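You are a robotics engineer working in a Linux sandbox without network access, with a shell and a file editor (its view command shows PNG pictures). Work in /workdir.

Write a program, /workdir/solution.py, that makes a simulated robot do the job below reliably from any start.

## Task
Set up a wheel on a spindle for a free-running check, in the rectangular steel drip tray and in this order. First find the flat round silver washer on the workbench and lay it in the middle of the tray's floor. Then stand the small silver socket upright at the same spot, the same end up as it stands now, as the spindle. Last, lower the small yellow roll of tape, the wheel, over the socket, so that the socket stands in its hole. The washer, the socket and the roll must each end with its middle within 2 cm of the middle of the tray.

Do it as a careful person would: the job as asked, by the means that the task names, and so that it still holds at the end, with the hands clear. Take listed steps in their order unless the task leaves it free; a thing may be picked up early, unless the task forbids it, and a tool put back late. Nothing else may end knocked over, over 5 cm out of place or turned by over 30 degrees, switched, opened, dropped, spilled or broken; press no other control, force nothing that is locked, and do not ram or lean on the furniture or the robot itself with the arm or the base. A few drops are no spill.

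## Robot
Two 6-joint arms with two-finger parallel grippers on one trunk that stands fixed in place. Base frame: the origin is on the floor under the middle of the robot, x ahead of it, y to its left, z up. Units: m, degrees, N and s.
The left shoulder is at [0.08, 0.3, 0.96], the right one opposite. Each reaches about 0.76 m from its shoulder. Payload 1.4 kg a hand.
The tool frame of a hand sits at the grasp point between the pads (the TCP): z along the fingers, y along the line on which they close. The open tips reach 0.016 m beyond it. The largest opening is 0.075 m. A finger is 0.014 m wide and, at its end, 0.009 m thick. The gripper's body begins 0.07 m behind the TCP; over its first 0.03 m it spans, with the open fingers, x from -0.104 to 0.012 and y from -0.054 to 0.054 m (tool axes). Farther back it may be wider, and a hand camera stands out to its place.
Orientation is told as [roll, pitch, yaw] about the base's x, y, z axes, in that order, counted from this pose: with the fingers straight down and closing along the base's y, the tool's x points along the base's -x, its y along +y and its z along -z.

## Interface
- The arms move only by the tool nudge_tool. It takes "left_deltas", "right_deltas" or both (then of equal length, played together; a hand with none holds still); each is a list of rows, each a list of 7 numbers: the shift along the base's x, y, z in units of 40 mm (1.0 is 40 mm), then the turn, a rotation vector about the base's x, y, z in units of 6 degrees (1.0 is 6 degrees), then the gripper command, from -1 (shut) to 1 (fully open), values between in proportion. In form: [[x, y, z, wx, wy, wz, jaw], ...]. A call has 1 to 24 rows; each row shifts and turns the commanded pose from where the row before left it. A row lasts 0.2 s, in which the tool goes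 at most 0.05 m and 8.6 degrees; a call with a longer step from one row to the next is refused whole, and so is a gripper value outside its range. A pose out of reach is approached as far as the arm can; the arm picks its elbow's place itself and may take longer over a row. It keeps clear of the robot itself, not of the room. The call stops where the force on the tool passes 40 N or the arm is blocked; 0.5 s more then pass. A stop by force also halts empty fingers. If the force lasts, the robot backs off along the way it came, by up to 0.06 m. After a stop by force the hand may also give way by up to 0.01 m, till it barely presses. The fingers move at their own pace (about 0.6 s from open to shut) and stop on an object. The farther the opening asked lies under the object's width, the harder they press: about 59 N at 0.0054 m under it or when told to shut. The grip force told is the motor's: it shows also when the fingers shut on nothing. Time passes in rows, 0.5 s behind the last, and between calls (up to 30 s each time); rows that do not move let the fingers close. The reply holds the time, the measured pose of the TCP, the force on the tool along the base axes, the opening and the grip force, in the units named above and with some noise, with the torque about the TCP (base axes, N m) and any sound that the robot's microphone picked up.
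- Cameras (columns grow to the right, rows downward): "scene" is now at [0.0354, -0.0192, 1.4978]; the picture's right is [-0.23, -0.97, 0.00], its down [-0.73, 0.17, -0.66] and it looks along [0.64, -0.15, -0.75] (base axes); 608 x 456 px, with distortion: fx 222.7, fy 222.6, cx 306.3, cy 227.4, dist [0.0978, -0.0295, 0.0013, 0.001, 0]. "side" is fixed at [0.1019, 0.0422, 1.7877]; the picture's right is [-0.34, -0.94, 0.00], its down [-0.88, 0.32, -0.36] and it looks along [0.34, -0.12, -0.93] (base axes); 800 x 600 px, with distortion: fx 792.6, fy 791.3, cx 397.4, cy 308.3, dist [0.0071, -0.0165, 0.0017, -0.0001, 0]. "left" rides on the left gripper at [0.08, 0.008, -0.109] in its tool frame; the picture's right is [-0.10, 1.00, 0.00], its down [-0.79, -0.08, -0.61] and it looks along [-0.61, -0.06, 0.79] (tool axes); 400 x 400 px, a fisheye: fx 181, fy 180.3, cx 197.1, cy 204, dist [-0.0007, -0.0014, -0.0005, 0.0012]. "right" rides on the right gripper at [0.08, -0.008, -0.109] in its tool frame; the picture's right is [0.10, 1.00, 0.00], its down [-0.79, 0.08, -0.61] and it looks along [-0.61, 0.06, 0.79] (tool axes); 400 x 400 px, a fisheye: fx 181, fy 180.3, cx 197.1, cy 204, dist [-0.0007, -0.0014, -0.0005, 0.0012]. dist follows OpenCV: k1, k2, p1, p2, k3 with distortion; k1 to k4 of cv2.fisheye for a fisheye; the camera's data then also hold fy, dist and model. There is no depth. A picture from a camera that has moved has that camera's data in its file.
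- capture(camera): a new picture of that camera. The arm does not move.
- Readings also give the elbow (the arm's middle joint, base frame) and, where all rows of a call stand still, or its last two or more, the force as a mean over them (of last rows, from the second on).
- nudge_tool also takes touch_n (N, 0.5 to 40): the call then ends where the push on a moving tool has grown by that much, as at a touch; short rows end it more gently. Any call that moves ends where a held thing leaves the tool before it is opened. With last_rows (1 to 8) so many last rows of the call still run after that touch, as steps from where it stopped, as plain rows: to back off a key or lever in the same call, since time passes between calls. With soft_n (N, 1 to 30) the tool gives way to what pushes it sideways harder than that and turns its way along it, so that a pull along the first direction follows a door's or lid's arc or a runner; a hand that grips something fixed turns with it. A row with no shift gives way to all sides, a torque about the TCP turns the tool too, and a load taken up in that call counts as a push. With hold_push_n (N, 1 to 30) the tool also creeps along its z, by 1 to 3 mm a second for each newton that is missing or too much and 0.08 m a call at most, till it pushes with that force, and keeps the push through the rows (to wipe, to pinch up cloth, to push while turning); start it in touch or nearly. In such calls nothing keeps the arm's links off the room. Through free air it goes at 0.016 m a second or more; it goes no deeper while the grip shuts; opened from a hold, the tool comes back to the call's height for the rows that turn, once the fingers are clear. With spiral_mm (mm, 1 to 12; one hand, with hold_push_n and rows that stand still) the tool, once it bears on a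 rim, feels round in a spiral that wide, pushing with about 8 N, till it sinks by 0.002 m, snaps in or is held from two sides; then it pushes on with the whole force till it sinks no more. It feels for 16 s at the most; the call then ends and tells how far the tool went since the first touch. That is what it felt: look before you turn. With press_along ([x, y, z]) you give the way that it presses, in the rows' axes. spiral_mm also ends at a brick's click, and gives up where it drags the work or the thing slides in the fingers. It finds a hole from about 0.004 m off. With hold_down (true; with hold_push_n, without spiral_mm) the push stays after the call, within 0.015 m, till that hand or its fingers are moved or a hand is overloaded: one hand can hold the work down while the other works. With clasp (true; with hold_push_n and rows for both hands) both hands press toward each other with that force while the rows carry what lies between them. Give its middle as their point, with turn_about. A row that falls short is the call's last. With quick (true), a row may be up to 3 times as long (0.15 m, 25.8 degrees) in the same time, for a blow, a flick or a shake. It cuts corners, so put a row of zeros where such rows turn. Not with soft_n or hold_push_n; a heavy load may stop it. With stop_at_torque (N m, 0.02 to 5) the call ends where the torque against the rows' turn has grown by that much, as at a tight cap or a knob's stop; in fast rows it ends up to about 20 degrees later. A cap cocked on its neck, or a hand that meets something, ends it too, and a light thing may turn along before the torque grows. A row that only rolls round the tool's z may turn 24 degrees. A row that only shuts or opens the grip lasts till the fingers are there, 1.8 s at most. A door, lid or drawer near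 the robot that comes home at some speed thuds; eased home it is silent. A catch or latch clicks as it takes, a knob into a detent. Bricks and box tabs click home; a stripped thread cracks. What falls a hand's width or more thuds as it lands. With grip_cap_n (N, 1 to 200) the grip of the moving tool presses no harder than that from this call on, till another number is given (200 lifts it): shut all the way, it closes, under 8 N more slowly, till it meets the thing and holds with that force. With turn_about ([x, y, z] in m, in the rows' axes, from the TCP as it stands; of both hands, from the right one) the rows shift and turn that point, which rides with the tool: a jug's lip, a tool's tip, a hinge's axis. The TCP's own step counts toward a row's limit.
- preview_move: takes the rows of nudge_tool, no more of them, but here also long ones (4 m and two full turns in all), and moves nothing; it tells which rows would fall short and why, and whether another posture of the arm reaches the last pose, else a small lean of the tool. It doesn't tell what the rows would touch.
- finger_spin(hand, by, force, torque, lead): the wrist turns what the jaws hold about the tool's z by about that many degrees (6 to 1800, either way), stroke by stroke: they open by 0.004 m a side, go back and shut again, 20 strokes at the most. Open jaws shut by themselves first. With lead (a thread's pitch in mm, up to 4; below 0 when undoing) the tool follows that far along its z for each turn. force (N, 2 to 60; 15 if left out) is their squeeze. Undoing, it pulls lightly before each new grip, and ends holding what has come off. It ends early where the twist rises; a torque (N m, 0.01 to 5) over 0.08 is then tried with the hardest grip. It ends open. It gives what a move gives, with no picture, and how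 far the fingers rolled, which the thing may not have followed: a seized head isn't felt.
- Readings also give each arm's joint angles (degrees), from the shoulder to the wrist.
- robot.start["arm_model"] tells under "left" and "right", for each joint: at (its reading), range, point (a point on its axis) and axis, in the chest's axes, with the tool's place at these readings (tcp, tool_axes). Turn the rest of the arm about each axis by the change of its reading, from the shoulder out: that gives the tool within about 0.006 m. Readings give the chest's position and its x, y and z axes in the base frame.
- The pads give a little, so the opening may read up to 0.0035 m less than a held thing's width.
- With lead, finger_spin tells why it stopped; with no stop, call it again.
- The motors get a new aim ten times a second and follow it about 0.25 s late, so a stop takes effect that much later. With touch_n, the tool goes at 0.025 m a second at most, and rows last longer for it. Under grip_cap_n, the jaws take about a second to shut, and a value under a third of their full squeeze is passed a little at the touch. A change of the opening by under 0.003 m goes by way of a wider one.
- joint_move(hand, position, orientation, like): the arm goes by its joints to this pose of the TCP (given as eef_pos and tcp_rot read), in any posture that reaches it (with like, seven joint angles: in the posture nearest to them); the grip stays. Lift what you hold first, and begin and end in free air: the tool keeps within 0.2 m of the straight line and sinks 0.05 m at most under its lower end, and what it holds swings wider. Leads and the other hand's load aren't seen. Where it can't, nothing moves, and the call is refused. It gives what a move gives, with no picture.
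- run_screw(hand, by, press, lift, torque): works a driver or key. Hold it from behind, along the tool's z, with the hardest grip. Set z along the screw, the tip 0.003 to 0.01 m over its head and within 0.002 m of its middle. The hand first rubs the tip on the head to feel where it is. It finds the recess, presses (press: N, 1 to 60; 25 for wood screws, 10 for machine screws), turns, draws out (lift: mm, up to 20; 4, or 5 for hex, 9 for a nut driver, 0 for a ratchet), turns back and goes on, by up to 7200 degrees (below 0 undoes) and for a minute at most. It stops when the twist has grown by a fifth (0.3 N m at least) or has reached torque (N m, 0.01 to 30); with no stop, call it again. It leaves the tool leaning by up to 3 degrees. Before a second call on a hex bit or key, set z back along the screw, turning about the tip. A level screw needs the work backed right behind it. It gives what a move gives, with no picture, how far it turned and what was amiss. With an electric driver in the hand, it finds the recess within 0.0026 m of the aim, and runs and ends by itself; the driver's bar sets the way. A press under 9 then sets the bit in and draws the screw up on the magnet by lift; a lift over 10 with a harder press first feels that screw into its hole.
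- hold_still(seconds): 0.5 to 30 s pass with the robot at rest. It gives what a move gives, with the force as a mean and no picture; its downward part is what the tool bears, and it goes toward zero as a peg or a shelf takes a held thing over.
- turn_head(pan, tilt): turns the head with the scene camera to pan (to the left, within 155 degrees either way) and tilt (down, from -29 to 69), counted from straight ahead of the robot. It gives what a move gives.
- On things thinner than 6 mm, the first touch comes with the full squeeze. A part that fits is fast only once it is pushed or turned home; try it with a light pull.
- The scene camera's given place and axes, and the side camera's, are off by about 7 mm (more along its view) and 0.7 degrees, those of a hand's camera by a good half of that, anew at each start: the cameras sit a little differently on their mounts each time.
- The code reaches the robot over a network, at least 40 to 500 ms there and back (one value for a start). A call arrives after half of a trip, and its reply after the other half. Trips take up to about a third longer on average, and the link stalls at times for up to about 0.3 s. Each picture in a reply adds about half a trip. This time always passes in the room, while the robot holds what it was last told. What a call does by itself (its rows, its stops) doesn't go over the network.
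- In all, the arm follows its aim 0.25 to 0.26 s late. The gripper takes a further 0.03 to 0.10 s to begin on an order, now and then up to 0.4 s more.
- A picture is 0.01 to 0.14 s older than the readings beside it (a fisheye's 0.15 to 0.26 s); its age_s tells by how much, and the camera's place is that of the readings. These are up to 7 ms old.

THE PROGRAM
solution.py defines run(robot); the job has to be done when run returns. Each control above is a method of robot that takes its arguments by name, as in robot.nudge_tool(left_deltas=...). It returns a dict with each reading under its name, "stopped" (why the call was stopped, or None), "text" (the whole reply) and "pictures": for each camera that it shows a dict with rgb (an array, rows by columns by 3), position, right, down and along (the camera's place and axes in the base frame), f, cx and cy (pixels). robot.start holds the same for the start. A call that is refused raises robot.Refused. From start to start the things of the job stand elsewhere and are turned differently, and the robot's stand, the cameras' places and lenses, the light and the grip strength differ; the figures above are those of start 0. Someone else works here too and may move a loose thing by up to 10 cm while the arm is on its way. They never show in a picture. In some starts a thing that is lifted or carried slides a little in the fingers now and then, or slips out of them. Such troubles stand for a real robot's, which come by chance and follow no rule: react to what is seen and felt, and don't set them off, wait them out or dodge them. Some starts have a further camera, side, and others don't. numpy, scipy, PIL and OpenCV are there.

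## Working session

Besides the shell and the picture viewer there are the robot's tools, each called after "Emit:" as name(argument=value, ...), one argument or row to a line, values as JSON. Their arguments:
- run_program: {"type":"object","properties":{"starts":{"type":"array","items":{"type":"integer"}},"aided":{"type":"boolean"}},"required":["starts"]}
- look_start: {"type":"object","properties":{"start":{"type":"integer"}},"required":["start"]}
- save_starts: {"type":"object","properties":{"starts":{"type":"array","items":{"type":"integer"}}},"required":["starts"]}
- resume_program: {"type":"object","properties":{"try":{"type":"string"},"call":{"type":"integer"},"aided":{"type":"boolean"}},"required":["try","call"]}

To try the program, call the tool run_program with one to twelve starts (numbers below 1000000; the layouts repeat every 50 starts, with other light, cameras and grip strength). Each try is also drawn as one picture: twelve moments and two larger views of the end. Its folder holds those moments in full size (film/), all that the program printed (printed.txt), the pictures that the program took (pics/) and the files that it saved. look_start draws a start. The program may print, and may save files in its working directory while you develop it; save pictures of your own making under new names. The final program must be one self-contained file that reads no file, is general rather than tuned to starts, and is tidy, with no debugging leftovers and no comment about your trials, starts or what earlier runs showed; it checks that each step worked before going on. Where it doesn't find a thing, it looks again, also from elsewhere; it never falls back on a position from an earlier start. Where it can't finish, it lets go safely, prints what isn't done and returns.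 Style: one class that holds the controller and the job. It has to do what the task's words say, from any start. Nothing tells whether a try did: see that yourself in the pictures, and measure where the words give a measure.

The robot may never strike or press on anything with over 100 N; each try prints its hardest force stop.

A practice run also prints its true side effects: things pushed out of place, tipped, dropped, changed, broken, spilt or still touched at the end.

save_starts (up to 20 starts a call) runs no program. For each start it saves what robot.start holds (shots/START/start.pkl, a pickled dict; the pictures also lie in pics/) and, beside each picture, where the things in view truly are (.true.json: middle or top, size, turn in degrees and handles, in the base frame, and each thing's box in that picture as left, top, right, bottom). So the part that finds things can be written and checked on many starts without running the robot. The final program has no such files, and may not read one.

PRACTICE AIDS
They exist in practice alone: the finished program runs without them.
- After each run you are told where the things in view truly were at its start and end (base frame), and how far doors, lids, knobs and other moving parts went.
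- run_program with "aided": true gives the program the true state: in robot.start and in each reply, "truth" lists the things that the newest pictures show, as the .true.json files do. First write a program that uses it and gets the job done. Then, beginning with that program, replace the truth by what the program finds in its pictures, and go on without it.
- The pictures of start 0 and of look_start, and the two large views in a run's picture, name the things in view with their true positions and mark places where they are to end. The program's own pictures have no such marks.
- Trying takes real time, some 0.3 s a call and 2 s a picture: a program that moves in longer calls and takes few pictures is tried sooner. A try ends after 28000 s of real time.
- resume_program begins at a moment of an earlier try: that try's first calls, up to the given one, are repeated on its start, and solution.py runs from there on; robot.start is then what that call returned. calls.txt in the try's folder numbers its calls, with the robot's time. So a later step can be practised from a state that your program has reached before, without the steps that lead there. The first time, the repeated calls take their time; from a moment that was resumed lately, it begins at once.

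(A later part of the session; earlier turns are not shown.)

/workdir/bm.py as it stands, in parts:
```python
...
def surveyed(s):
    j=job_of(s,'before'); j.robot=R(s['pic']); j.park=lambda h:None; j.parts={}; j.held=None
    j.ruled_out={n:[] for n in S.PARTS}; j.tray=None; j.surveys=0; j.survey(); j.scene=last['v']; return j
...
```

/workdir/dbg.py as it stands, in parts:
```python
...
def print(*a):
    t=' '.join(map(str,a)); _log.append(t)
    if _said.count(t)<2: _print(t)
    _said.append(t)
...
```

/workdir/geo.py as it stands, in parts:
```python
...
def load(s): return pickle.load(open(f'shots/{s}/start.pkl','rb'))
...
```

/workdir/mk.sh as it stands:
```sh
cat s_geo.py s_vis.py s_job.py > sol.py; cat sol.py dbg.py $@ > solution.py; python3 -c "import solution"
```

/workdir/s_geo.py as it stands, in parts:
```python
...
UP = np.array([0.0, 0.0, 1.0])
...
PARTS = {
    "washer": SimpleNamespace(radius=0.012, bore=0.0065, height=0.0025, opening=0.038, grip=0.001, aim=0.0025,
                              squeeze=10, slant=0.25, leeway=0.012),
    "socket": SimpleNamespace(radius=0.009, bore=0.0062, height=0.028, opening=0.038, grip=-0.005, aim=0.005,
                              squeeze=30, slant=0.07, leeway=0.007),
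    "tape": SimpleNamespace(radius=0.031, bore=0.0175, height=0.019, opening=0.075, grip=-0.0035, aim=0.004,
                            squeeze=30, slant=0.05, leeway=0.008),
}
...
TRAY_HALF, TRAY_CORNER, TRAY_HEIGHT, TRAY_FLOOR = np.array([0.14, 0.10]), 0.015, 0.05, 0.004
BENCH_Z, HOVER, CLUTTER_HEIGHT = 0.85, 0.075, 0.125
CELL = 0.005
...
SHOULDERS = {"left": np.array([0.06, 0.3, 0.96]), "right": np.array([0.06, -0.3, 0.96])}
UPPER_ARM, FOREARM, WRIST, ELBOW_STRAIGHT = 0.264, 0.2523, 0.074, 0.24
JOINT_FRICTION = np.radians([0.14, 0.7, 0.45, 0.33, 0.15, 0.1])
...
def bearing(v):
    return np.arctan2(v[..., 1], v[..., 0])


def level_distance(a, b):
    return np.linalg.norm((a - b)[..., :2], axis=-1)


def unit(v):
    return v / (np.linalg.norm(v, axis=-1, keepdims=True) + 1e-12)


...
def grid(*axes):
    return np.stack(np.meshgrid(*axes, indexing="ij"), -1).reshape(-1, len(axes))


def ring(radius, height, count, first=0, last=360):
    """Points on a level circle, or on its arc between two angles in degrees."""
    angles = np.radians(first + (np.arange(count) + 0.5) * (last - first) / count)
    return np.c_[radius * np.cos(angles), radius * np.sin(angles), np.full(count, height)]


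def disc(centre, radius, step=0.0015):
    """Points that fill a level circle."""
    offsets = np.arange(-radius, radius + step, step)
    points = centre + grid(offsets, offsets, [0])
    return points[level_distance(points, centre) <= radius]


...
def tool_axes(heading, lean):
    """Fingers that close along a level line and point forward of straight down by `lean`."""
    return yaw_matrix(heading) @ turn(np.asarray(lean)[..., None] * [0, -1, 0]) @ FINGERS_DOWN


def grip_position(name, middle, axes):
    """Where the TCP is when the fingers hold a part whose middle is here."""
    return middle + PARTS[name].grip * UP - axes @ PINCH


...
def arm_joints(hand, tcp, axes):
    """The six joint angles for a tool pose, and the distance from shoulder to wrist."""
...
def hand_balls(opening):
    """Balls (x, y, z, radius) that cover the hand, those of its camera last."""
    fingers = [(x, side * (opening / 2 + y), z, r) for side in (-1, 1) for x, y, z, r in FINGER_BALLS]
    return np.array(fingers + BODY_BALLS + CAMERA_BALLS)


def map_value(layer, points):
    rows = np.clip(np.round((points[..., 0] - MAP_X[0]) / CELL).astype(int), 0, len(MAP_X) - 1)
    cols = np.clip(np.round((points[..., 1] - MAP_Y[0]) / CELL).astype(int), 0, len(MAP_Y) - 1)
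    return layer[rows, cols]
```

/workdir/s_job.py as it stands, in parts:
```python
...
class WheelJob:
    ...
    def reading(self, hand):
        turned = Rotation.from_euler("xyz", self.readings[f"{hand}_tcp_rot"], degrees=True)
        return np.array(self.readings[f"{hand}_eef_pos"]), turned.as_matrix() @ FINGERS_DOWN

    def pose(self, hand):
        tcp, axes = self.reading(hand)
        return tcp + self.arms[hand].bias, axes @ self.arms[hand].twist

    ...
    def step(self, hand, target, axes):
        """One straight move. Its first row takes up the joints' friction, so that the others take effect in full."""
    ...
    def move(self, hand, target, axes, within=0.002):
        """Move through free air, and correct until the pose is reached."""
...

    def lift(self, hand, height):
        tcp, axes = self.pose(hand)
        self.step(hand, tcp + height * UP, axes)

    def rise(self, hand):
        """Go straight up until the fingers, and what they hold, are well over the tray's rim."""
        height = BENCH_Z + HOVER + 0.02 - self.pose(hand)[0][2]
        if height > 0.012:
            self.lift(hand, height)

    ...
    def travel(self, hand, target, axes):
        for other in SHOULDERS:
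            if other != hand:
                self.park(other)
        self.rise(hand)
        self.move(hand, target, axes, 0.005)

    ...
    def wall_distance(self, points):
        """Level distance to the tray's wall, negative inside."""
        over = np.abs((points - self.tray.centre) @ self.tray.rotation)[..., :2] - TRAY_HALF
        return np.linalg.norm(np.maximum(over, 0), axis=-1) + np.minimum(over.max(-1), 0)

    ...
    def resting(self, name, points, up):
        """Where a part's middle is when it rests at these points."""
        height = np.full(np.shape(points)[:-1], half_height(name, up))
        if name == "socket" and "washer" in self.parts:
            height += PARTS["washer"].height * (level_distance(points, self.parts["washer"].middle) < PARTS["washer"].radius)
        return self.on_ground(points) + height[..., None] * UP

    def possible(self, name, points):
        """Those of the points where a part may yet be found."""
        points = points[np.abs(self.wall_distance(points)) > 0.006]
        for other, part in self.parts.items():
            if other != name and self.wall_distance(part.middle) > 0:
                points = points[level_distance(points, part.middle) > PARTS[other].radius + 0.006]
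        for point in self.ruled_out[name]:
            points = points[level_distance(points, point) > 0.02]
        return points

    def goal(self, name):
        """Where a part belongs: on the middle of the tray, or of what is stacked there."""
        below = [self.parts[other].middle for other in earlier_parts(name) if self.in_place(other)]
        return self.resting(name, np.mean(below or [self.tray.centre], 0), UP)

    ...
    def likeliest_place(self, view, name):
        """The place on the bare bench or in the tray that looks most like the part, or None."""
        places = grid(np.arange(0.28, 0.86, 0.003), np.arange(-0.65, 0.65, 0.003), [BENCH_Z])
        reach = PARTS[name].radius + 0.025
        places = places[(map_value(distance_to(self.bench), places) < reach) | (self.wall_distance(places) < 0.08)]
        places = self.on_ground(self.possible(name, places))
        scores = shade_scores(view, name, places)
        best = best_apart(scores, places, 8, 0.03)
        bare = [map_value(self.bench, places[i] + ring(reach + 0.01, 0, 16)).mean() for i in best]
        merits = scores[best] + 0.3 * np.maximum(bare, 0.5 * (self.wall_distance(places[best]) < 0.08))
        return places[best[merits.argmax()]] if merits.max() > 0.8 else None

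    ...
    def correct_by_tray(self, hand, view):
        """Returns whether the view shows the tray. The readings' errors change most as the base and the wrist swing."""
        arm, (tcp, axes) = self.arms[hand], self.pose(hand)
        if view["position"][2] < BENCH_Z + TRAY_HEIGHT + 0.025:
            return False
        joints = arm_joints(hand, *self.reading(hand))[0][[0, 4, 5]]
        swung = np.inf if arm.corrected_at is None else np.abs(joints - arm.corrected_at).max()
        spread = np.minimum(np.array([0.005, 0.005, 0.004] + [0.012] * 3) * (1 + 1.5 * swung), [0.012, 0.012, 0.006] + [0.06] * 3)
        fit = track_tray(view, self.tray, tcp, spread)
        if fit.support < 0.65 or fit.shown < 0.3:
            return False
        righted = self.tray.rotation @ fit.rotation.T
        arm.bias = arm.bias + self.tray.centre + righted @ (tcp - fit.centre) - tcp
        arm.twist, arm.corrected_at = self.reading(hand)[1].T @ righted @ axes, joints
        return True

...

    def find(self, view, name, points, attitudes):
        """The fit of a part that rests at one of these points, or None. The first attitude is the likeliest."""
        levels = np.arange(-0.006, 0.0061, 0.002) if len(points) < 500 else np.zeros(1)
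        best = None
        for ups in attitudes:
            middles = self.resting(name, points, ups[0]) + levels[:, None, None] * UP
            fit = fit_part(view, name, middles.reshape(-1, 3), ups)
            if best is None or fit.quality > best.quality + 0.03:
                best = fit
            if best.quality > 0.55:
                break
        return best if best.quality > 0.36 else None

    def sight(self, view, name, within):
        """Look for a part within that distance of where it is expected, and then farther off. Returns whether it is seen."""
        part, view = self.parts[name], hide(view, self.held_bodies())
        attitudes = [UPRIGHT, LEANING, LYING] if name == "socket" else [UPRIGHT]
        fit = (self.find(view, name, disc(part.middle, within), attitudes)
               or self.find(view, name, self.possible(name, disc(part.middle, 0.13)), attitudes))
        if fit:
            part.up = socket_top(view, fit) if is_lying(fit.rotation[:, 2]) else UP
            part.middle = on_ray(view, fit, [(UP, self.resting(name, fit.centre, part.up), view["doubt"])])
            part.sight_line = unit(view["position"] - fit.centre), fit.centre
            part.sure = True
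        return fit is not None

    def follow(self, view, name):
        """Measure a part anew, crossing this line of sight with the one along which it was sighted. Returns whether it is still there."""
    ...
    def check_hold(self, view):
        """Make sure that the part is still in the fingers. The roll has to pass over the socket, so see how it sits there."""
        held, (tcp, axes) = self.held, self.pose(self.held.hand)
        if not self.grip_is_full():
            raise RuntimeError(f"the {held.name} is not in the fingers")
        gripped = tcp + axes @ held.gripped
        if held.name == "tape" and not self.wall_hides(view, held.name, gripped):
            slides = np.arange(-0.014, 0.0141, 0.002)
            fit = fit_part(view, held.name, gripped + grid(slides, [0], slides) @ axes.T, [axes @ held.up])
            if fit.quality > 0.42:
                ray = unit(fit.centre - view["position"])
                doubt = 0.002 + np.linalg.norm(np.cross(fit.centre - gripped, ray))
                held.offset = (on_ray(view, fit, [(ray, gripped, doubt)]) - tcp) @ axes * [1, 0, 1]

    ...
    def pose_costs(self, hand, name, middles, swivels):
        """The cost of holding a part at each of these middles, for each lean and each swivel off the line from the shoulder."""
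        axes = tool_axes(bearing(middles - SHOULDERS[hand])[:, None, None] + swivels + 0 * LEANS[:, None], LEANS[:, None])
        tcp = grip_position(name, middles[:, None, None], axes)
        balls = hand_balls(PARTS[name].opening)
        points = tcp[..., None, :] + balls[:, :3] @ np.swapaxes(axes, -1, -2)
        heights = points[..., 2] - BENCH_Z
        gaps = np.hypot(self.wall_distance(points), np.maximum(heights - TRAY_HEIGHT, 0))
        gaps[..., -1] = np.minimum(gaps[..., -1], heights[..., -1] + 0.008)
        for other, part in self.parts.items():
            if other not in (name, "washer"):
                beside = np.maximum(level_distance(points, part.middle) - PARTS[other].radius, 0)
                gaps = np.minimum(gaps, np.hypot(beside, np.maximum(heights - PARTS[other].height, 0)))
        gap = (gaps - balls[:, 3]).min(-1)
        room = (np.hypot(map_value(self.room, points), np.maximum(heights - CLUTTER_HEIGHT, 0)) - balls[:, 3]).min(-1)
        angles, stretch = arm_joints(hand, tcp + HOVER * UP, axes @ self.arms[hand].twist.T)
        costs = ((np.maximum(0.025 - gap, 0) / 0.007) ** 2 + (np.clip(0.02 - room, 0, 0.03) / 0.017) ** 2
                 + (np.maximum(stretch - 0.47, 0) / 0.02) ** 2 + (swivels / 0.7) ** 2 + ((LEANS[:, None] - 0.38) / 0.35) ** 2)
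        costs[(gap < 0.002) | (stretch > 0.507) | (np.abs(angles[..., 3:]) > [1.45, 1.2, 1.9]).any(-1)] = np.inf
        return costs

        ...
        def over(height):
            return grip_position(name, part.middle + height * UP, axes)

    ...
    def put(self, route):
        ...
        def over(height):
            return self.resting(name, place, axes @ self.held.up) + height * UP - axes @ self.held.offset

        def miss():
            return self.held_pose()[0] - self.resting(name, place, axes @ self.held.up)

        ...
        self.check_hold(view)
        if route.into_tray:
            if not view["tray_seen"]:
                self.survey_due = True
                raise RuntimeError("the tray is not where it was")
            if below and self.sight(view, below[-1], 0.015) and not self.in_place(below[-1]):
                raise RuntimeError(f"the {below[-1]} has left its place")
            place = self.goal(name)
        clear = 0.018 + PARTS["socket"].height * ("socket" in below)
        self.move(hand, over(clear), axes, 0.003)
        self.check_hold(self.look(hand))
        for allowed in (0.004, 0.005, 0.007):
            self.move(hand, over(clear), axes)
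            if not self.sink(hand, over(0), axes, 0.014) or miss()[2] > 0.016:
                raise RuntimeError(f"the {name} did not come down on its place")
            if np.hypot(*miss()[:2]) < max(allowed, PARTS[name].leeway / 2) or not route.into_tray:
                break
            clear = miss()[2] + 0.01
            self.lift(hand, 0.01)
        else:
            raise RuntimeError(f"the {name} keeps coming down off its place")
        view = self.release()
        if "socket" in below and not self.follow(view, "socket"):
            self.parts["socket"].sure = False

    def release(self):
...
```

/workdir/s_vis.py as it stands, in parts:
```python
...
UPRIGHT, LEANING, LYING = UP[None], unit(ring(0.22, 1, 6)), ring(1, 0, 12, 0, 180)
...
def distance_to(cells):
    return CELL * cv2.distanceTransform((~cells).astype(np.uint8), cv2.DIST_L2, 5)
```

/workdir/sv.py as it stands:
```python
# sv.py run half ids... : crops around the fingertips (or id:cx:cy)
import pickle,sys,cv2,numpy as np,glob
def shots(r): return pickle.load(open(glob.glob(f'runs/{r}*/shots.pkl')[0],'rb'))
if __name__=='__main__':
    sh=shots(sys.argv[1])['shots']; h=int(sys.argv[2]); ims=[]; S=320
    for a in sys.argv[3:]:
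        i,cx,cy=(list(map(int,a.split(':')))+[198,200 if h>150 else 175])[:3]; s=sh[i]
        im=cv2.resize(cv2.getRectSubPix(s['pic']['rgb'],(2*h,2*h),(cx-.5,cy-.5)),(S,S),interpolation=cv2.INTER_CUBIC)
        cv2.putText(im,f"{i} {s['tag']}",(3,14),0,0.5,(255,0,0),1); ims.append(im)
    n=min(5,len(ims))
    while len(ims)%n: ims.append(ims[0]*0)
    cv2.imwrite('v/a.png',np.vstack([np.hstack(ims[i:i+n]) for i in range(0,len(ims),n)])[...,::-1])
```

```bash
cd /workdir && cut -c1-150 runs/014_start8/log.txt | sed -n '1,40p'; grep -n "route\|Setback" runs/014_start4/log.txt runs/014_start5/log.txt runs/014_start11/log.txt | cut -c10-140; cat > t8.py <<'E'
from bm import *
np.set_printoptions(precision=3,suppress=True,linewidth=200)
j=surveyed(shots('014_start8')['shots'][0])
m=j.parts['socket'].middle; print(m)
for lean in np.radians([40,48,52,56,60,64,68]):
    A=S.tool_axes(S.bearing(m-S.SHOULDERS['left']),lean); tcp=S.grip_position('socket',m,A)
    b=S.hand_balls(.038); P=tcp+b[:,:3]@A.T
    print(round(np.degrees(lean)),[ (np.degrees(S.arm_joints('left',tcp+h*S.UP,A)[0]).round(),S.arm_joints('left',tcp+h*S.UP,A)[1].round(3)) for h in (0,.075)],'cam h',(P[-1,2]-.85).round(3))
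import json,glob
for k in range(40):
    th=json.load(open(f'shots/{k}/pics/000_scene.true.json'))['things']; o=[]
    for n in('washer','socket','insulating tape','drip tray'):
        t=[t for t in th if t['name']==n]
        if t:
            c=np.array(t[0].get('centre',t[0].get('top'))); o.append(n[:3]+' %.2f/%.2f'%tuple(S.level_distance(c,s) for s in S.SHOULDERS.values()))
    d=[min(map(float,x[4:].split('/'))) for x in o]
    if max(d)>0.57: print(k,o)
E
python3 t8.py
```

```text
[  6] survey tray [ 588.7   55.8  850.0] 82.4
[  6]     tape [ 553.0  286.0  859.5] err [ 1.8  2.8  0.5] tilt 0
[  6]     socket [ 751.0  307.0  864.0] err [ 5.6  4.9  0.0] tilt 0
[  6]     washer [ 559.0 -194.0  851.2] err [ 1.9 -3.1  0.2] tilt 0
[  6] route washer right cost 11.3 head/lean 12/40 4/52 tray
[  9] #1 r [452.9 -22.7 967.6] b [-4.6  8.1 -3.0] tw [ 0.4  1.4 -0.5] w 75.2 tray 0.88 0.70 
[  9] route washer right cost 10.5 head/lean 12/40 4/52 tray
[ 12] #2 r [ 550.3 -189.4  943.5] b [-8.7 12.7 -2.3] tw [ 0.7  1.4 -0.6] w 38.0 tray 0.75 0.98 
[ 12]     washer r0.04 q 0.68  [ 560.8 -189.9  851.3]  err [ 3.8  1.0  0.3] tilt 0
[ 14] #3 r [ 554.3 -191.0  880.0] b [-8.7 12.7 -2.3] tw [ 0.7  1.4 -0.6] w 38.0  
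[ 14]     washer follow q 0.65  [ 555.2 -190.7  854.2] err [-1.8  0.3  3.2] tilt 0
[ 22]   sink True at [-0.1 -0.7 -0.1] short [ 1.2  1.5 -0.6  2.7  2.7  2.9]
[ 23] #4 r [ 548.7 -192.7  866.7] b [-8.7 12.7 -4.8] tw [ 0.7  1.4 -0.6] w 37.6  TOUCH -2.4
[ 23]     washer follow q 0.59  [ 557.1 -190.7  851.1] err [-0.0  0.3  0.1] tilt 0
[ 24]   shut: w 22.9 F 12.4
[ 26] #5 r [ 551.5 -191.8  942.2] b [-8.3 13.1 -3.1] tw [ 0.8  1.4 -0.5] w 22.9 tray 0.75 0.97 
[ 26]     held q  off [  3.5  17.5] err [ 0.8  1.8  3.5] tilt 1
[ 26] route washer right cost 9.6 head/lean - 4/52 tray
[ 28] #6 r [ 584.8   49.4  949.3] b [-2.6  7.9 -6.5] tw [ 1.2  1.3 -1.5] w 22.9 tray 0.89 0.86 
[ 28]     held q  off [  3.5  17.5] err [-0.3  1.5  1.8] tilt 11
[ 30] #7 r [ 578.0   53.5  883.7] b [-2.6  7.9 -6.5] tw [ 1.2  1.3 -1.5] w 22.9  
[ 30]     held q  off [  3.5  17.5] err [-1.2  2.5  3.1] tilt 11
[ 40]   sink True at [ 1.2  1.8  0.0] short [ 6.5 -0.8 -0.8  2.0  1.9  2.7  3.0]
[ 43] #8 r [ 578.8   52.1  935.0] b [-1.5  6.4 -9.4] tw [ 1.5  1.0 -1.8] w 37.4 tray 0.80 0.91 
[ 43]     washer r0.015 q 0.67  [ 597.0   54.8  854.6]  err [ 4.2 -0.9 -0.4] tilt 0
Setback: there is no way to move the socket from where it seems to be.
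[ 47] survey tray [ 592.5   62.6  850.0] 82.3
[ 47]     tape [ 553.0  286.0  859.5] err [-2.5 -4.1  0.5] tilt 0
[ 47]     socket [ 565.0 -326.0  864.0] err [-184.7 -634.6    0.0] tilt 0
[ 47] route socket right cost 14.8 head/lean -3/48 14/52 tray
[ 51] #10 r [ 559.2 -319.1  950.7] b [-3.2 11.5 -5.1] tw [ 0.3  1.6  0.1] w 37.4 tray 0.91 0.45 
[ 51]     socket r0.04 q 0.16 0.21 0.30 0.21 0.38 0.33  [ 704.5 -312.5  864.2]  err [ -45.2 -621.1    0.2] tilt 0
[ 51] route socket right cost 16.3 head/lean -1/48 14/52 tray
[ 54] #11 r [ 697.4 -312.5  947.5] b [-3.2 11.5 -5.1] tw [ 0.3  1.6  0.1] w 37.4 tray 0.00 0.01 
[ 54]     socket r0.04 q 0.24 0.29 0.13 0.45 0.57  [ 831.8 -308.2  865.3]  err [  82.1 -616.8    1.3] tilt 0
Setback: there is no way to move the socket from where it seems to be.
[ 57] survey tray [ 585.9   52.4  850.0] 82.6
[ 57]     tape [ 553.0  286.0  859.5] err [ 5.4  6.4  0.5] tilt 0
[ 57]     socket [ 649.0 -323.0  864.0] err [ -92.8 -622.2    0.0] tilt 0
[ 57] route socket right cost 13.2 head/lean -2/48 13/48 tray
start4/log.txt:5:[  6] route washer right cost 0.5 head/lean 18/28 22/24 tray
start4/log.txt:7:[  9] route washer right cost 0.6 head/lean 18/28 12/28 tray
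start4/log.txt:18:[ 24] route washer right cost 0.3 head/lean - 12/28 tray
start4/log.txt:26:[ 39] route socket left cost 6.6 head/lean -21/48 -22/48 tray
start4/log.txt:28:[ 42] route socket left cost 6.4 head/lean -21/48 -22/48 tray
start4/log.txt:39:[ 54] route socket left cost 4.4 head/lean - -22/48 tray
start4/log.txt:48:[ 71] route tape left cost 7.2 head/lean -5/44 -22/44 tray
start4/log.txt:59:[ 88] route tape left cost 6.6 head/lean - -22/44 tray
start4/log.txt:69:[107] route tape right cost 8.6 head/lean 2/28 -21/28 RELAY [ 450.0 -450.0  859.5]
start4/log.txt:80:[123] route tape right cost 7.9 head/lean - -21/28 RELAY [ 450.0 -450.0  859.5]
start4/log.txt:88:[139] route socket right cost 0.3 head/lean 21/28 22/28 tray
start4/log.txt:99:[154] route socket right cost 0.1 head/lean - 22/28 tray
start4/log.txt:108:[168] route socket right cost 0.6 head/lean 12/32 22/32 tray
start4/log.txt:119:[183] route socket right cost 0.3 head/lean - 22/32 tray
start4/log.txt:128:[198] route tape right cost 0.3 head/lean -21/28 22/28 tray
start4/log.txt:139:[212] route tape right cost 0.2 head/lean - 22/28 tray
start5/log.txt:5:[  6] route washer right cost 1.5 head/lean 15/32 14/28 tray
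start5/log.txt:7:[  9] route washer right cost 1.5 head/lean 15/32 14/28 tray
start5/log.txt:18:[ 25] route washer right cost 0.2 head/lean - 14/28 tray
start5/log.txt:26:[ 40] route socket right cost 5.6 head/lean 41/48 4/44 tray
start5/log.txt:37:[ 57] route socket right cost 2.7 head/lean - 4/44 tray
start5/log.txt:46:[ 73] route tape right cost 7.1 head/lean 54/44 4/44 tray
start5/log.txt:55:Setback: the right arm stopped in row 5 (right hand): the held thing left the tool; the commanded pose is now the
start5/log.txt:58:[ 90] route tape left cost 7.7 head/lean -14/20 -32/20 RELAY [ 450.0   60.0  859.5]
start5/log.txt:60:[ 94] route tape left cost 7.7 head/lean -14/20 -32/20 RELAY [ 450.0   60.0  859.5]
start5/log.txt:71:[109] route tape left cost 7.7 head/lean - -32/20 RELAY [ 450.0   60.0  859.5]
start5/log.txt:79:[127] route tape right cost 0.6 head/lean 43/32 4/32 tray
start5/log.txt:90:[142] route tape right cost 0.3 head/lean - 4/32 tray
start11/log.txt:5:[  6] route washer right cost 0.1 head/lean 3/24 19/24 tray
start11/log.txt:7:[  9] route washer right cost 0.1 head/lean 3/24 19/24 tray
start11/log.txt:18:[ 25] route washer right cost 0.1 head/lean - 19/24 tray
start11/log.txt:21:Setback: the right arm stopped in row 4 (right hand): the held thing left the tool; the commanded pose is now th
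start11/log.txt:24:[ 32] route socket left cost 2.6 head/lean 2/40 -20/40 tray
start11/log.txt:26:[ 35] route socket left cost 2.3 head/lean -8/36 -20/36 tray
start11/log.txt:37:[ 49] route socket left cost 2.1 head/lean - -20/36 tray
start11/log.txt:46:[ 63] route tape left cost 2.9 head/lean -0/36 -20/36 tray
start11/log.txt:57:[ 76] route tape left cost 2.6 head/lean - -20/36 tray
[0.751 0.307 0.864]
40 [(array([ 1., 76., 16., 48., -0.,  0.]), np.float64(0.558)), (array([ 1., 69., 16., 55., -0.,  0.]), np.float64(0.579))] cam h 0.058
48 [(array([ 1., 77., 16., 39., -0.,  0.]), np.float64(0.524)), (array([ 1., 69., 16., 46., -0.,  0.]), np.float64(0.544))] cam h 0.036
52 [(array([ 1., 69., 34., 24.,  0., -0.]), np.float64(0.508)), (array([ 1., 70., 16., 42.,  0., -0.]), np.float64(0.527))] cam h 0.025
56 [(array([ 1., 64., 48., 12.,  0., -0.]), np.float64(0.493)), (array([ 1., 64., 31., 29.,  0., -0.]), np.float64(0.511))] cam h 0.015
60 [(array([ 1., 60., 58.,  2.,  0., -0.]), np.float64(0.479)), (array([ 1., 57., 47., 16.,  0., -0.]), np.float64(0.495))] cam h 0.004
64 [(array([ 1., 58., 65., -7., -0.,  0.]), np.float64(0.466)), (array([ 1., 53., 57.,  6., -0.,  0.]), np.float64(0.48))] cam h -0.007
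68 [(array([  1.,  57.,  71., -16.,   0.,  -0.]), np.float64(0.454)), (array([ 1., 51., 65., -4.,  0., -0.]), np.float64(0.466))] cam h -0.018
8 ['was 0.71/0.51', 'soc 0.69/0.91', 'ins 0.49/0.75', 'dri 0.59/0.63']
17 ['was 0.73/0.38', 'soc 0.58/0.86', 'ins 0.52/0.82', 'dri 0.58/0.53']
18 ['was 0.80/0.48', 'soc 0.58/0.86', 'ins 0.46/0.72', 'dri 0.56/0.58']
23 ['was 0.84/0.59', 'soc 0.57/0.59', 'ins 0.39/0.71', 'dri 0.67/0.45']
24 ['was 0.87/0.56', 'soc 0.65/0.87', 'ins 0.44/0.74', 'dri 0.63/0.51']
26 ['was 0.85/0.60', 'soc 0.52/0.74', 'ins 0.48/0.61', 'dri 0.60/0.50']
29 ['was 0.86/0.59', 'soc 0.52/0.77', 'ins 0.41/0.72', 'dri 0.59/0.52']
30 ['was 0.90/0.61', 'soc 0.63/0.69', 'ins 0.53/0.76', 'dri 0.62/0.52']
31 ['was 0.74/0.39', 'soc 0.60/0.71', 'ins 0.50/0.61', 'dri 0.65/0.48']
39 ['was 0.71/0.38', 'soc 0.60/0.77', 'ins 0.45/0.70', 'dri 0.58/0.55']
```

```bash
cd /workdir && cut -c1-140 runs/014_start4/log.txt | sed -n '39,69p;99,108p'; echo; cut -c1-140 runs/014_start5/log.txt | sed -n '46,58p'; echo;  cut -c1-140 runs/014_start11/log.txt | sed -n '12,24p'; python3 hd.py 14 14 | cut -c1-150
```

```text
[ 54] route socket left cost 4.4 head/lean - -22/48 tray
[ 56] #14 l [ 506.8 -111.6  951.8] b [15.1 11.2 -8.2] tw [ 0.2  1.1  3.2] w 18.4 tray 0.91 0.82 
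[ 56]     held q  off [-2.4 12.3] err [-0.9  1.0  2.3] tilt 1
[ 56]     washer r0.015 q 0.41  [ 514.2 -116.6  854.9]  err [-2.4  2.2 -0.1] tilt 0
[ 58] #15 l [ 506.3 -114.0  895.5] b [15.1 11.2 -8.2] tw [ 0.2  1.1  3.2] w 18.4  
[ 58]     held q  off [-2.4 12.3] err [-1.3 -1.3  3.0] tilt 1
[ 68]   sink True at [ 1.9 -2.3  3.2] short [-0.2  3.4 -1.8  3.0  3.3  3.0]
[ 71] #16 l [ 505.5 -111.3  941.3] b [15.4 11.4 -9.5] tw [ 0.2  1.2  3.3] w 38.2 tray 0.91 0.88 
[ 71]     socket r0.015 q 0.72  [ 520.2 -118.9  870.2]  err [ 2.6 -0.1 -0.8] tilt 0
[ 71] route tape left cost 7.2 head/lean -5/44 -22/44 tray
[ 74] #17 l [ 461.2  258.7  962.1] b [15.9  3.9 -2.8] tw [ 1.3  0.6  2.2] w 74.9 tray 0.85 0.59 
[ 74]     tape r0.04 q 0.73  [ 471.5  261.2  859.5]  err [ 1.8 -0.5  0.5] tilt 0
[ 77] #18 l [ 463.2  261.5  898.0] b [15.9  3.9 -2.8] tw [ 1.3  0.6  2.2] w 74.9  
[ 77]     tape follow q 0.68  [ 472.0  260.5  858.8] err [ 2.3 -1.3 -0.2] tilt 0
[ 84]   sink False at [ 0.2 -0.2  0.1] short [-1.6 -1.8  0.1  0.0]
[ 85] #19 l [ 464.6  260.9  869.0] b [15.9  3.9 -2.8] tw [ 1.3  0.6  2.2] w 74.9  
[ 85]     tape follow q 0.66  [ 470.8  258.8  859.6] err [ 1.1 -3.0  0.6] tilt 0
[ 86]   shut: w 60.5 F 27.6
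[ 88] #20 l [ 467.4  259.2  945.7] b [17.1  4.9 -3.0] tw [ 1.1  0.6  2.1] w 59.3 tray 0.89 0.59 
[ 88]     held q 0.59 off [  2.3  12.1] err [ 4.5 -2.1 -0.6] tilt 0
[ 88] route tape left cost 6.6 head/lean - -22/44 tray
[ 90] #21 l [ 510.4 -105.5  951.9] b [15.5 11.4 -7.5] tw [ 0.1  1.2  3.1] w 59.3 tray 0.89 0.74 
[ 90]     held q 0.62 off [  2.6  10.1] err [ 0.4  0.5  0.8] tilt 1
[ 90]     socket r0.015 q 0.68  [ 519.3 -119.0  870.2]  err [ 1.7 -0.2 -0.8] tilt 0
[ 92] #22 l [ 513.4 -114.0  916.6] b [16.2 12.4 -8.1] tw [-0.0  1.4  3.1] w 59.3 tray 0.89 0.69 
[ 92]     held q 0.58 off [  2.3  10.6] err [ 1.1 -0.2  0.3] tilt 1
[104]   sink True at [-0.6  1.7  0.5] short [-1.7  2.2 -0.5 -5.2 -2.8  3.0  2.4  3.0]
[107] #23 l [ 507.8 -113.4  935.0] b [13.9 10.0 -8.4] tw [ 0.2  1.1  3.2] w 75.1 tray 0.91 0.86 
[107]     tape r0.015 q 0.60  [ 513.6 -116.3  863.4]  err [ 1.0  0.5  0.4] tilt 0
[107]     socket follow q 0.51  [ 525.0 -120.4  867.6] err [ 7.3 -1.5 -3.4] tilt 0
[107] route tape right cost 8.6 head/lean 2/28 -21/28 RELAY [ 450.0 -450.0  859.5]
[154] route socket right cost 0.1 head/lean - 22/28 tray
[155] #35 r [ 511.4 -119.8  948.4] b [ 8.5  8.7  7.7] tw [-0.7 -4.9  5.1] w 18.1 tray 0.88 0.77 
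[155]     held q  off [ 2.9  6.8] err [-3.6  0.2  1.0] tilt 0
[155]     washer r0.015 q 0.76  [ 516.6 -117.9  855.1]  err [ 1.0  0.9  0.1] tilt 0
[157] #36 r [ 517.6 -117.7  899.3] b [ 9.2  9.0  8.0] tw [-0.9 -4.8  5.2] w 18.1 tray 0.82 0.69 
[157]     held q  off [ 2.9  6.8] err [-3.4  0.3  0.9] tilt 0
[165]   sink True at [ 2.1  0.5  0.3] short [ 0.5 -1.6  1.2  2.8  2.9  3.0]
[168] #37 r [ 512.3 -119.1  940.4] b [ 8.4  8.7  6.9] tw [-0.7 -4.9  5.0] w 38.0 tray 0.87 0.79 
[168]     socket r0.015 q 0.41 0.43 0.36  [ 523.1 -114.1  870.4]  err [ 1.5  1.8 -0.6] tilt 0
[168] route socket right cost 0.6 head/lean 12/32 22/32 tray

[ 73] route tape right cost 7.1 head/lean 54/44 4/44 tray
[ 76] #16 r [ 429.5  198.5  948.2] b [ 7.2  0.1  0.2] tw [ 1.1 -0.3  3.3] w 75.1 tray 0.00 0.00 
[ 76]     tape r0.04 q 0.60  [ 429.6  210.6  863.8]  err [ 0.8  8.0  4.8] tilt 0
[ 78] #17 r [ 424.5  207.2  902.4] b [ 7.2  0.1  0.2] tw [ 1.1 -0.3  3.3] w 75.1 tray 0.00 0.00 
[ 78]     tape follow q 0.62  [ 428.1  208.8  866.2] err [-0.8  6.2  7.2] tilt 0
[ 85]   sink False at [ 0.6  0.4 -0.8] short [ 3.1 -0.5  0.1 -0.9 -0.8]
[ 86] #18 r [ 424.2  203.1  875.5] b [ 7.2  0.1  0.2] tw [ 1.1 -0.3  3.3] w 75.1  
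[ 86]     tape follow q 0.59  [ 430.8  209.2  865.5] err [ 2.0  6.7  6.5] tilt 0
[ 87]   shut: w 60.6 F 26.2
Setback: the right arm stopped in row 5 (right hand): the held thing left the tool; the commanded pose is now the measured one.
[ 90] #19 r [ 424.8  201.8  940.2] b [ 7.2  0.1  0.2] tw [ 1.1 -0.3  3.3] w 75.1 tray 0.00 0.00 
[ 90]     tape r0.015 q 0.67  [ 430.2  209.9  864.8]  err [ 2.3  6.3  5.8] tilt 0
[ 90] route tape left cost 7.7 head/lean -14/20 -32/20 RELAY [ 450.0   60.0  859.5]

[ 21]   sink True at [-0.1 -0.1  0.5] short [-1.9 -0.2  2.7  2.8  2.9]
[ 22] #4 r [ 420.1 -279.5  867.5] b [ 6.3  3.3 -2.2] tw [-2.0  1.2 -1.6] w 37.8 tray 0.80 0.52 TOUCH -1.0
[ 22]     washer follow q 0.62  [ 421.4 -279.2  851.2] err [ 2.3 -2.6  0.2] tilt 0
[ 23]   shut: w 22.6 F 12.6
[ 25] #5 r [ 420.3 -278.4  941.8] b [ 4.3  5.4 -3.2] tw [-2.6  1.5 -1.6] w 22.5 tray 0.83 0.88 
[ 25]     held q  off [  5.5  15.4] err [-0.6  0.4  1.5] tilt 3
[ 25] route washer right cost 0.1 head/lean - 19/24 tray
[ 28] #6 r [484.3 -69.3 941.5] b [ 3.9 -0.1 -3.9] tw [-2.0  2.2 -2.1] w 22.3 tray 0.89 0.76 
[ 28]     held q  off [  5.5  15.4] err [-1.6 -0.3  3.2] tilt 4
Setback: the right arm stopped in row 4 (right hand): the held thing left the tool; the commanded pose is now the measured one.
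[ 32] #7 r [486.7 -67.4 945.8] b [ 4.9 -1.6 -3.4] tw [-1.8  2.2 -2.0] w 37.8 tray 0.88 0.76 
[ 32]     washer r0.015 q 0.76  [492.4 -65.8 855.2]  err [ 0.6  0.1  0.2] tilt 0
[ 32] route socket left cost 2.6 head/lean 2/40 -20/40 tray

014_start11 washer lean 24 bel [  1.2 -16.3]: 2,-18 3,-19
014_start11 socket lean 36 bel [ 4.  -9.6]: 5,-11 5,-11 5,-10
014_start11 tape lean 36 bel [ 7.3 -8.9]: 9,-8 8,-24 8,-24
014_start2 washer lean 37 bel [  5.8 -16. ]: 8,-19 4,-18/9 4,-18/9
014_start2 socket lean 39 bel [ 5.8 -8.4]: 9,-9 6,-9 6,-8
014_start2 tape lean 39 bel [ 8.3 -7.4]: 8,-7 7,-8 9,-9
014_start4 washer lean 28 bel [  4.8 -16.3]: -2,-17 -2,-18/6 -2,-17/7
014_start4 socket lean 47 bel [10.7 -6.7]: 14,-8 12,-9 12,-10
014_start4 tape lean 44 bel [ 6.3 -9.4]: 2,-10 5,-10 5,-10
014_start4 tape lean 27 bel [  2.2 -11.1]: 4,-9 2,-6 2,-5
014_start4 socket lean 28 bel [ 0.6 -7.4]: 3,-8 4,-8 4,-8
014_start4 socket lean 32 bel [ 6.9 -8.1]: 8,-7 9,-7 7,-7
014_start4 tape lean 27 bel [ 4.  -9.8]: 1,-15 3,-15 2,-15
014_start5 washer lean 33 bel [  5.5 -16.1]: 2,-16 4,-19 3,-19/7
014_start5 socket lean 47 bel [ 4.6 -6.5]: 5,-12 5,-8 4,-6
014_start5 tape lean 19 bel [  1.3 -10.3]: 4,-11 5,-12 -3,-11
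014_start5 tape lean 31 bel [ 4.3 -8.9]: 2,-13 3,-10 3,-10
014_start8 washer lean 40 bel [  8.6 -15.6]: 7,-19 12,-15/11 13,-17/11
014_start9 washer lean 24 bel [  1.1 -16.3]: 4,-18 4,-18 3,-17
014_start9 socket lean 35 bel [ 6.6 -8.3]: 3,-10 5,-9 4,-9
014_start9 tape lean 36 bel [  5.2 -11.4]: 5,-11 6,-13 6,-13
```

```bash
cd /workdir && cut -c1-140 runs/014_start11/log.txt | sed -n '54,70p'; echo; cut -c1-140 runs/014_start5/log.txt | sed -n '68,80p'; python3 ov.py 3:66 014_start11 18 19 20 21 014_start5 24 25 26 27
```

```text
[ 74]   shut: w 59.6 F 29.1
[ 76] #19 l [ 422.8  292.1  944.3] b [ 2.5  5.2  1.2] tw [-0.5 -0.5  0.3] w 59.6 tray 0.89 0.56 
[ 76]     held q 0.62 off [-1.8 11.2] err [-1.1  0.8  0.3] tilt 0
[ 76] route tape left cost 2.6 head/lean - -20/36 tray
[ 78] #20 l [487.6 -61.5 947.3] b [ 3.1  5.0 -1.5] tw [-1.5 -0.3  1.1] w 58.6 tray 0.87 0.68 
[ 78]     held q 0.63 off [  6.7  23.4] err [ 0.6 -0.2  1.4] tilt 2
[ 78]     socket r0.015 q 0.62  [493.3 -66.2 870.5]  err [ 1.5 -0.3 -0.5] tilt 0
[ 81] #21 l [485.5 -63.4 935.9] b [ 3.7  5.7 -2.0] tw [-1.6 -0.2  1.1] w 58.6 tray 0.88 0.67 
[ 81]     held q 0.60 off [  6.5  23.6] err [ 1.1 -0.7  1.1] tilt 1
[ 91]   sink True at [ 0.3 -0.3  0.9] short [-1.0 -2.6  1.6 -3.4  0.2  0.1  2.4  2.6  3.0]
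[ 94] #22 l [483.4 -61.8 949.2] b [ 3.8  5.9 -1.4] tw [-1.6 -0.3  1.0] w 74.6 tray 0.90 0.82 
[ 94]     tape r0.015 q 0.65  [495.4 -65.4 863.7]  err [ 3.6  0.5  0.7] tilt 0
[ 94]     socket follow q 0.52  [493.3 -66.4 870.6] err [ 1.6 -0.5 -0.4] tilt 0
The wheel is on its spindle.

[107]   shut: w 59.9 F 28.5
[109] #24 l [ 426.8  205.3  946.1] b [ 5.4  6.5 -0.5] tw [ 0.3  1.7  5.2] w 59.9 tray 0.87 0.75 
[109]     held q 0.61 off [  2.0  10.1] err [-1.6  2.4  0.9] tilt 0
[109] route tape left cost 7.7 head/lean - -32/20 RELAY [ 450.0   60.0  859.5]
[112] #25 l [ 450.7   61.0  946.7] b [ 6.0  7.3 -1.8] tw [-0.2  1.9  4.9] w 59.1 tray 0.80 0.64 
[112]     held q 0.61 off [  2.0  10.2] err [-2.6  1.7  1.5] tilt 1
[114] #26 l [ 458.3   61.1  885.6] b [14.6  8.5 -2.3] tw [-0.2  1.8  4.4] w 59.1 tray 0.91 0.54 
[114]     held q 0.57 off [  2.5  10.1] err [ 5.5  2.0  0.3] tilt 1
[124]   sink True at [ 2.5 -0.6 -0.3] short [ 4.5 -1.8 -0.0 -0.1  2.8  2.6  2.9]
[127] #27 l [ 439.9   62.1  940.6] b [ 6.9  7.0 -2.2] tw [-0.2  1.8  5.0] w 75.1 tray 0.85 0.62 
[127]     tape r0.015 q 0.69  [ 446.1   57.6  859.6]  err [-1.6  0.1  0.6] tilt 0
[127] route tape right cost 0.6 head/lean 43/32 4/32 tray
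[132] #28 r [ 440.7   53.9  942.9] b [ 7.2  0.1  0.2] tw [ 1.1 -0.3  3.3] w 75.1 tray 0.89 0.23 
```

View /workdir/v/a.png

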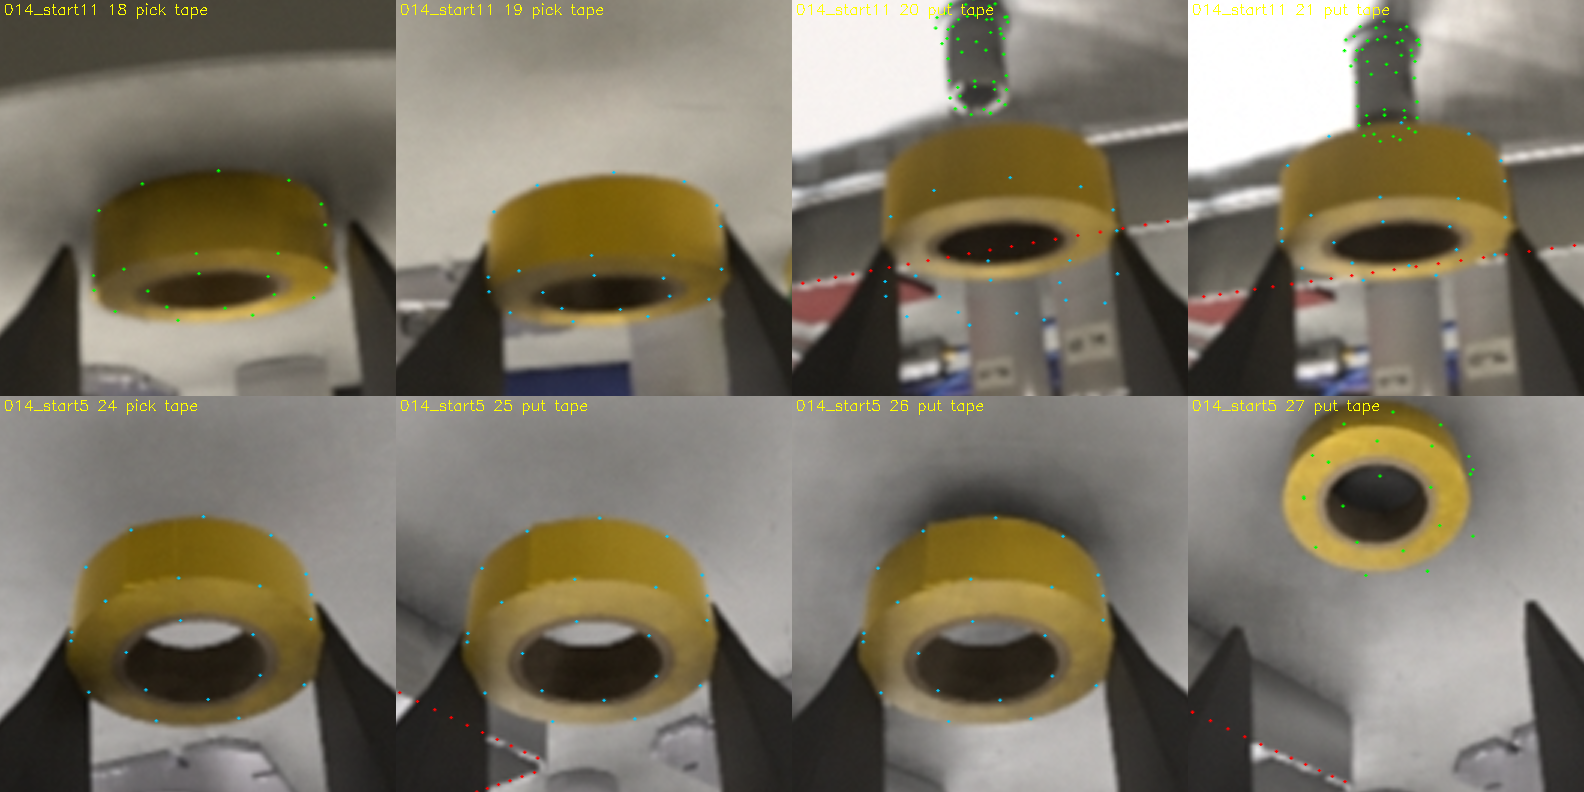

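```bash
cd /workdir && python3 - <<'E'
s=open('s_job.py').read()
def rep(a,b,n=1):
    global s
    assert s.count(a)>=1,a
    s=s.replace(a,b)
rep('''        joints = arm_joints(hand, *self.reading(hand))[0][[0, 4, 5]]
        swung = np.inf if arm.corrected_at is None else np.abs(joints - arm.corrected_at).max()
        spread = np.minimum(np.array([0.005, 0.005, 0.004] + [0.012] * 3) * (1 + 1.5 * swung), [0.012, 0.012, 0.006] + [0.06] * 3)
''','''        joints = arm_joints(hand, *self.reading(hand))[0]
        swung = np.inf if arm.corrected_at is None else np.abs((joints - arm.corrected_at) * [1, 0.3, 0.3, 0.3, 1, 1]).max()
        spread = np.minimum(np.array([0.002] * 3 + [0.008] * 3) * (1 + 5 * swung), [0.012, 0.012, 0.006] + [0.06] * 3)
''')
rep('''    def lift(self, hand, height):
        tcp, axes = self.pose(hand)
        self.step(hand, tcp + height * UP, axes)
''','''    def within_reach(self, hand, target, axes):
        """The target, drawn toward the shoulder as far as the arm's length requires."""
        arm = self.arms[hand]
        stretch = arm_joints(hand, target - arm.bias, axes @ arm.twist.T)[1]
        return target + 1.15 * max(stretch - LONGEST_STRETCH, 0) * unit((SHOULDERS[hand] - target) * [1, 1, 0])

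    def lift(self, hand, height):
        tcp, axes = self.pose(hand)
        self.step(hand, self.within_reach(hand, tcp + height * UP, axes), axes)
''')
rep('''        self.move(hand, target, axes, 0.005)''','''        self.move(hand, self.within_reach(hand, target, axes), axes, 0.005)''')
rep("BENCH_Z + HOVER + 0.02 - self.pose","BENCH_Z + HOVER + 0.023 - self.pose")
rep("arm_joints(hand, tcp + HOVER * UP, axes @ self.arms[hand].twist.T)","arm_joints(hand, tcp + 0.03 * UP - self.arms[hand].bias, axes @ self.arms[hand].twist.T)")
rep("np.maximum(stretch - 0.47, 0)","np.maximum(stretch - 0.457, 0)")
rep("(stretch > 0.507)","(stretch > LONGEST_STRETCH + 0.004)")
rep('''        points = points[np.abs(self.wall_distance(points)) > 0.006]
''','''        walls = self.wall_distance(points)
        on_bench = map_value(distance_to(self.bench), points) < PARTS[name].radius + 0.025
        points = points[(np.abs(walls) > 0.006) & (on_bench | (walls < 0.08))]
''')
rep('''        places = grid(np.arange(0.28, 0.86, 0.003), np.arange(-0.65, 0.65, 0.003), [BENCH_Z])
        reach = PARTS[name].radius + 0.025
        places = places[(map_value(distance_to(self.bench), places) < reach) | (self.wall_distance(places) < 0.08)]
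''','''        places = grid(np.arange(0.28, 0.86, 0.003), np.arange(-0.65, 0.65, 0.003), [BENCH_Z])
''')
rep("ring(reach + 0.01, 0, 16)","ring(PARTS[name].radius + 0.035, 0, 16)")
rep('''        return self.resting(name, np.mean(below or [self.tray.centre], 0), UP)''','''        return self.resting(name, below[-1] if below else self.tray.centre, UP)''')
rep("on the middle of the tray, or of what is stacked there","on the middle of the tray, or of the last part stacked there")
rep('''    def find(self, view, name, points, attitudes):
        """The fit of a part that rests at one of these points, or None. The first attitude is the likeliest."""
        levels = np.arange(-0.006, 0.0061, 0.002) if len(points) < 500 else np.zeros(1)
        best = None
''','''    def find(self, view, name, points, attitudes, least=0.36):
        """The fit of a part that rests at one of these points, or None. The first attitude is the likeliest."""
        if not len(points):
            return None
        levels = np.arange(-0.006, 0.0061, 0.002) if len(points) < 500 else np.zeros(1)
        best = None
''')
rep("best.quality > 0.36 else None","best.quality > least else None")
rep("disc(part.middle, 0.13)), attitudes))","disc(part.middle, 0.13)), attitudes, 0.42))")
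rep('''        clear = 0.018 + PARTS["socket"].height * ("socket" in below)''','''        clear = PARTS["socket"].height + 0.02 if "socket" in below else min(PARTS[name].height + 0.012, 0.026)''')
rep("or miss()[2] > 0.016:","or miss()[2] > 0.024:")
rep('''        self.move(hand, over(clear), axes, 0.003)
        self.check_hold''','''        self.move(hand, over(clear), axes, 0.003)
        self.check_hold''')
rep('''        if "socket" in below and not self.follow(view, "socket"):
            self.parts["socket"].sure = False
''','''        if "socket" in below:
            socket = self.parts["socket"]
            socket.sure = self.find(view, "socket", disc(socket.middle, 0.01), [UPRIGHT]) is not None
''')
rep("slides = np.arange(-0.014, 0.0141, 0.002)","slides = np.arange(-0.018, 0.0181, 0.002)")
open('s_job.py','w').write(s)
g=open('s_geo.py').read()
g=g.replace("UPPER_ARM, FOREARM, WRIST, ELBOW_STRAIGHT = 0.264, 0.2523, 0.074, 0.24","UPPER_ARM, FOREARM, WRIST, LONGEST_STRETCH, ELBOW_STRAIGHT = 0.264, 0.2523, 0.074, 0.504, 0.24")
g=g.replace("0.85, 0.075, 0.125","0.85, 0.08, 0.125").replace("slant=0.25, leeway=0.012","slant=0.25, leeway=0.011").replace("slant=0.07, leeway=0.007","slant=0.07, leeway=0.009").replace("slant=0.05, leeway=0.008","slant=0.05, leeway=0.012")
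g=g.replace("grip=-0.0035, aim=0.004","grip=-0.004, aim=0.004")
open('s_geo.py','w').write(g)
E
grep -n "leeway / 2" s_job.py; sed -i 's|< max(allowed, PARTS\[name\].leeway / 2) or not route.into_tray|< allowed + 0.002 * (name == "washer") or not route.into_tray|' s_job.py; sh mk.sh
```

```text
509:            if np.hypot(*miss()[:2]) < max(allowed, PARTS[name].leeway / 2) or not route.into_tray:
```

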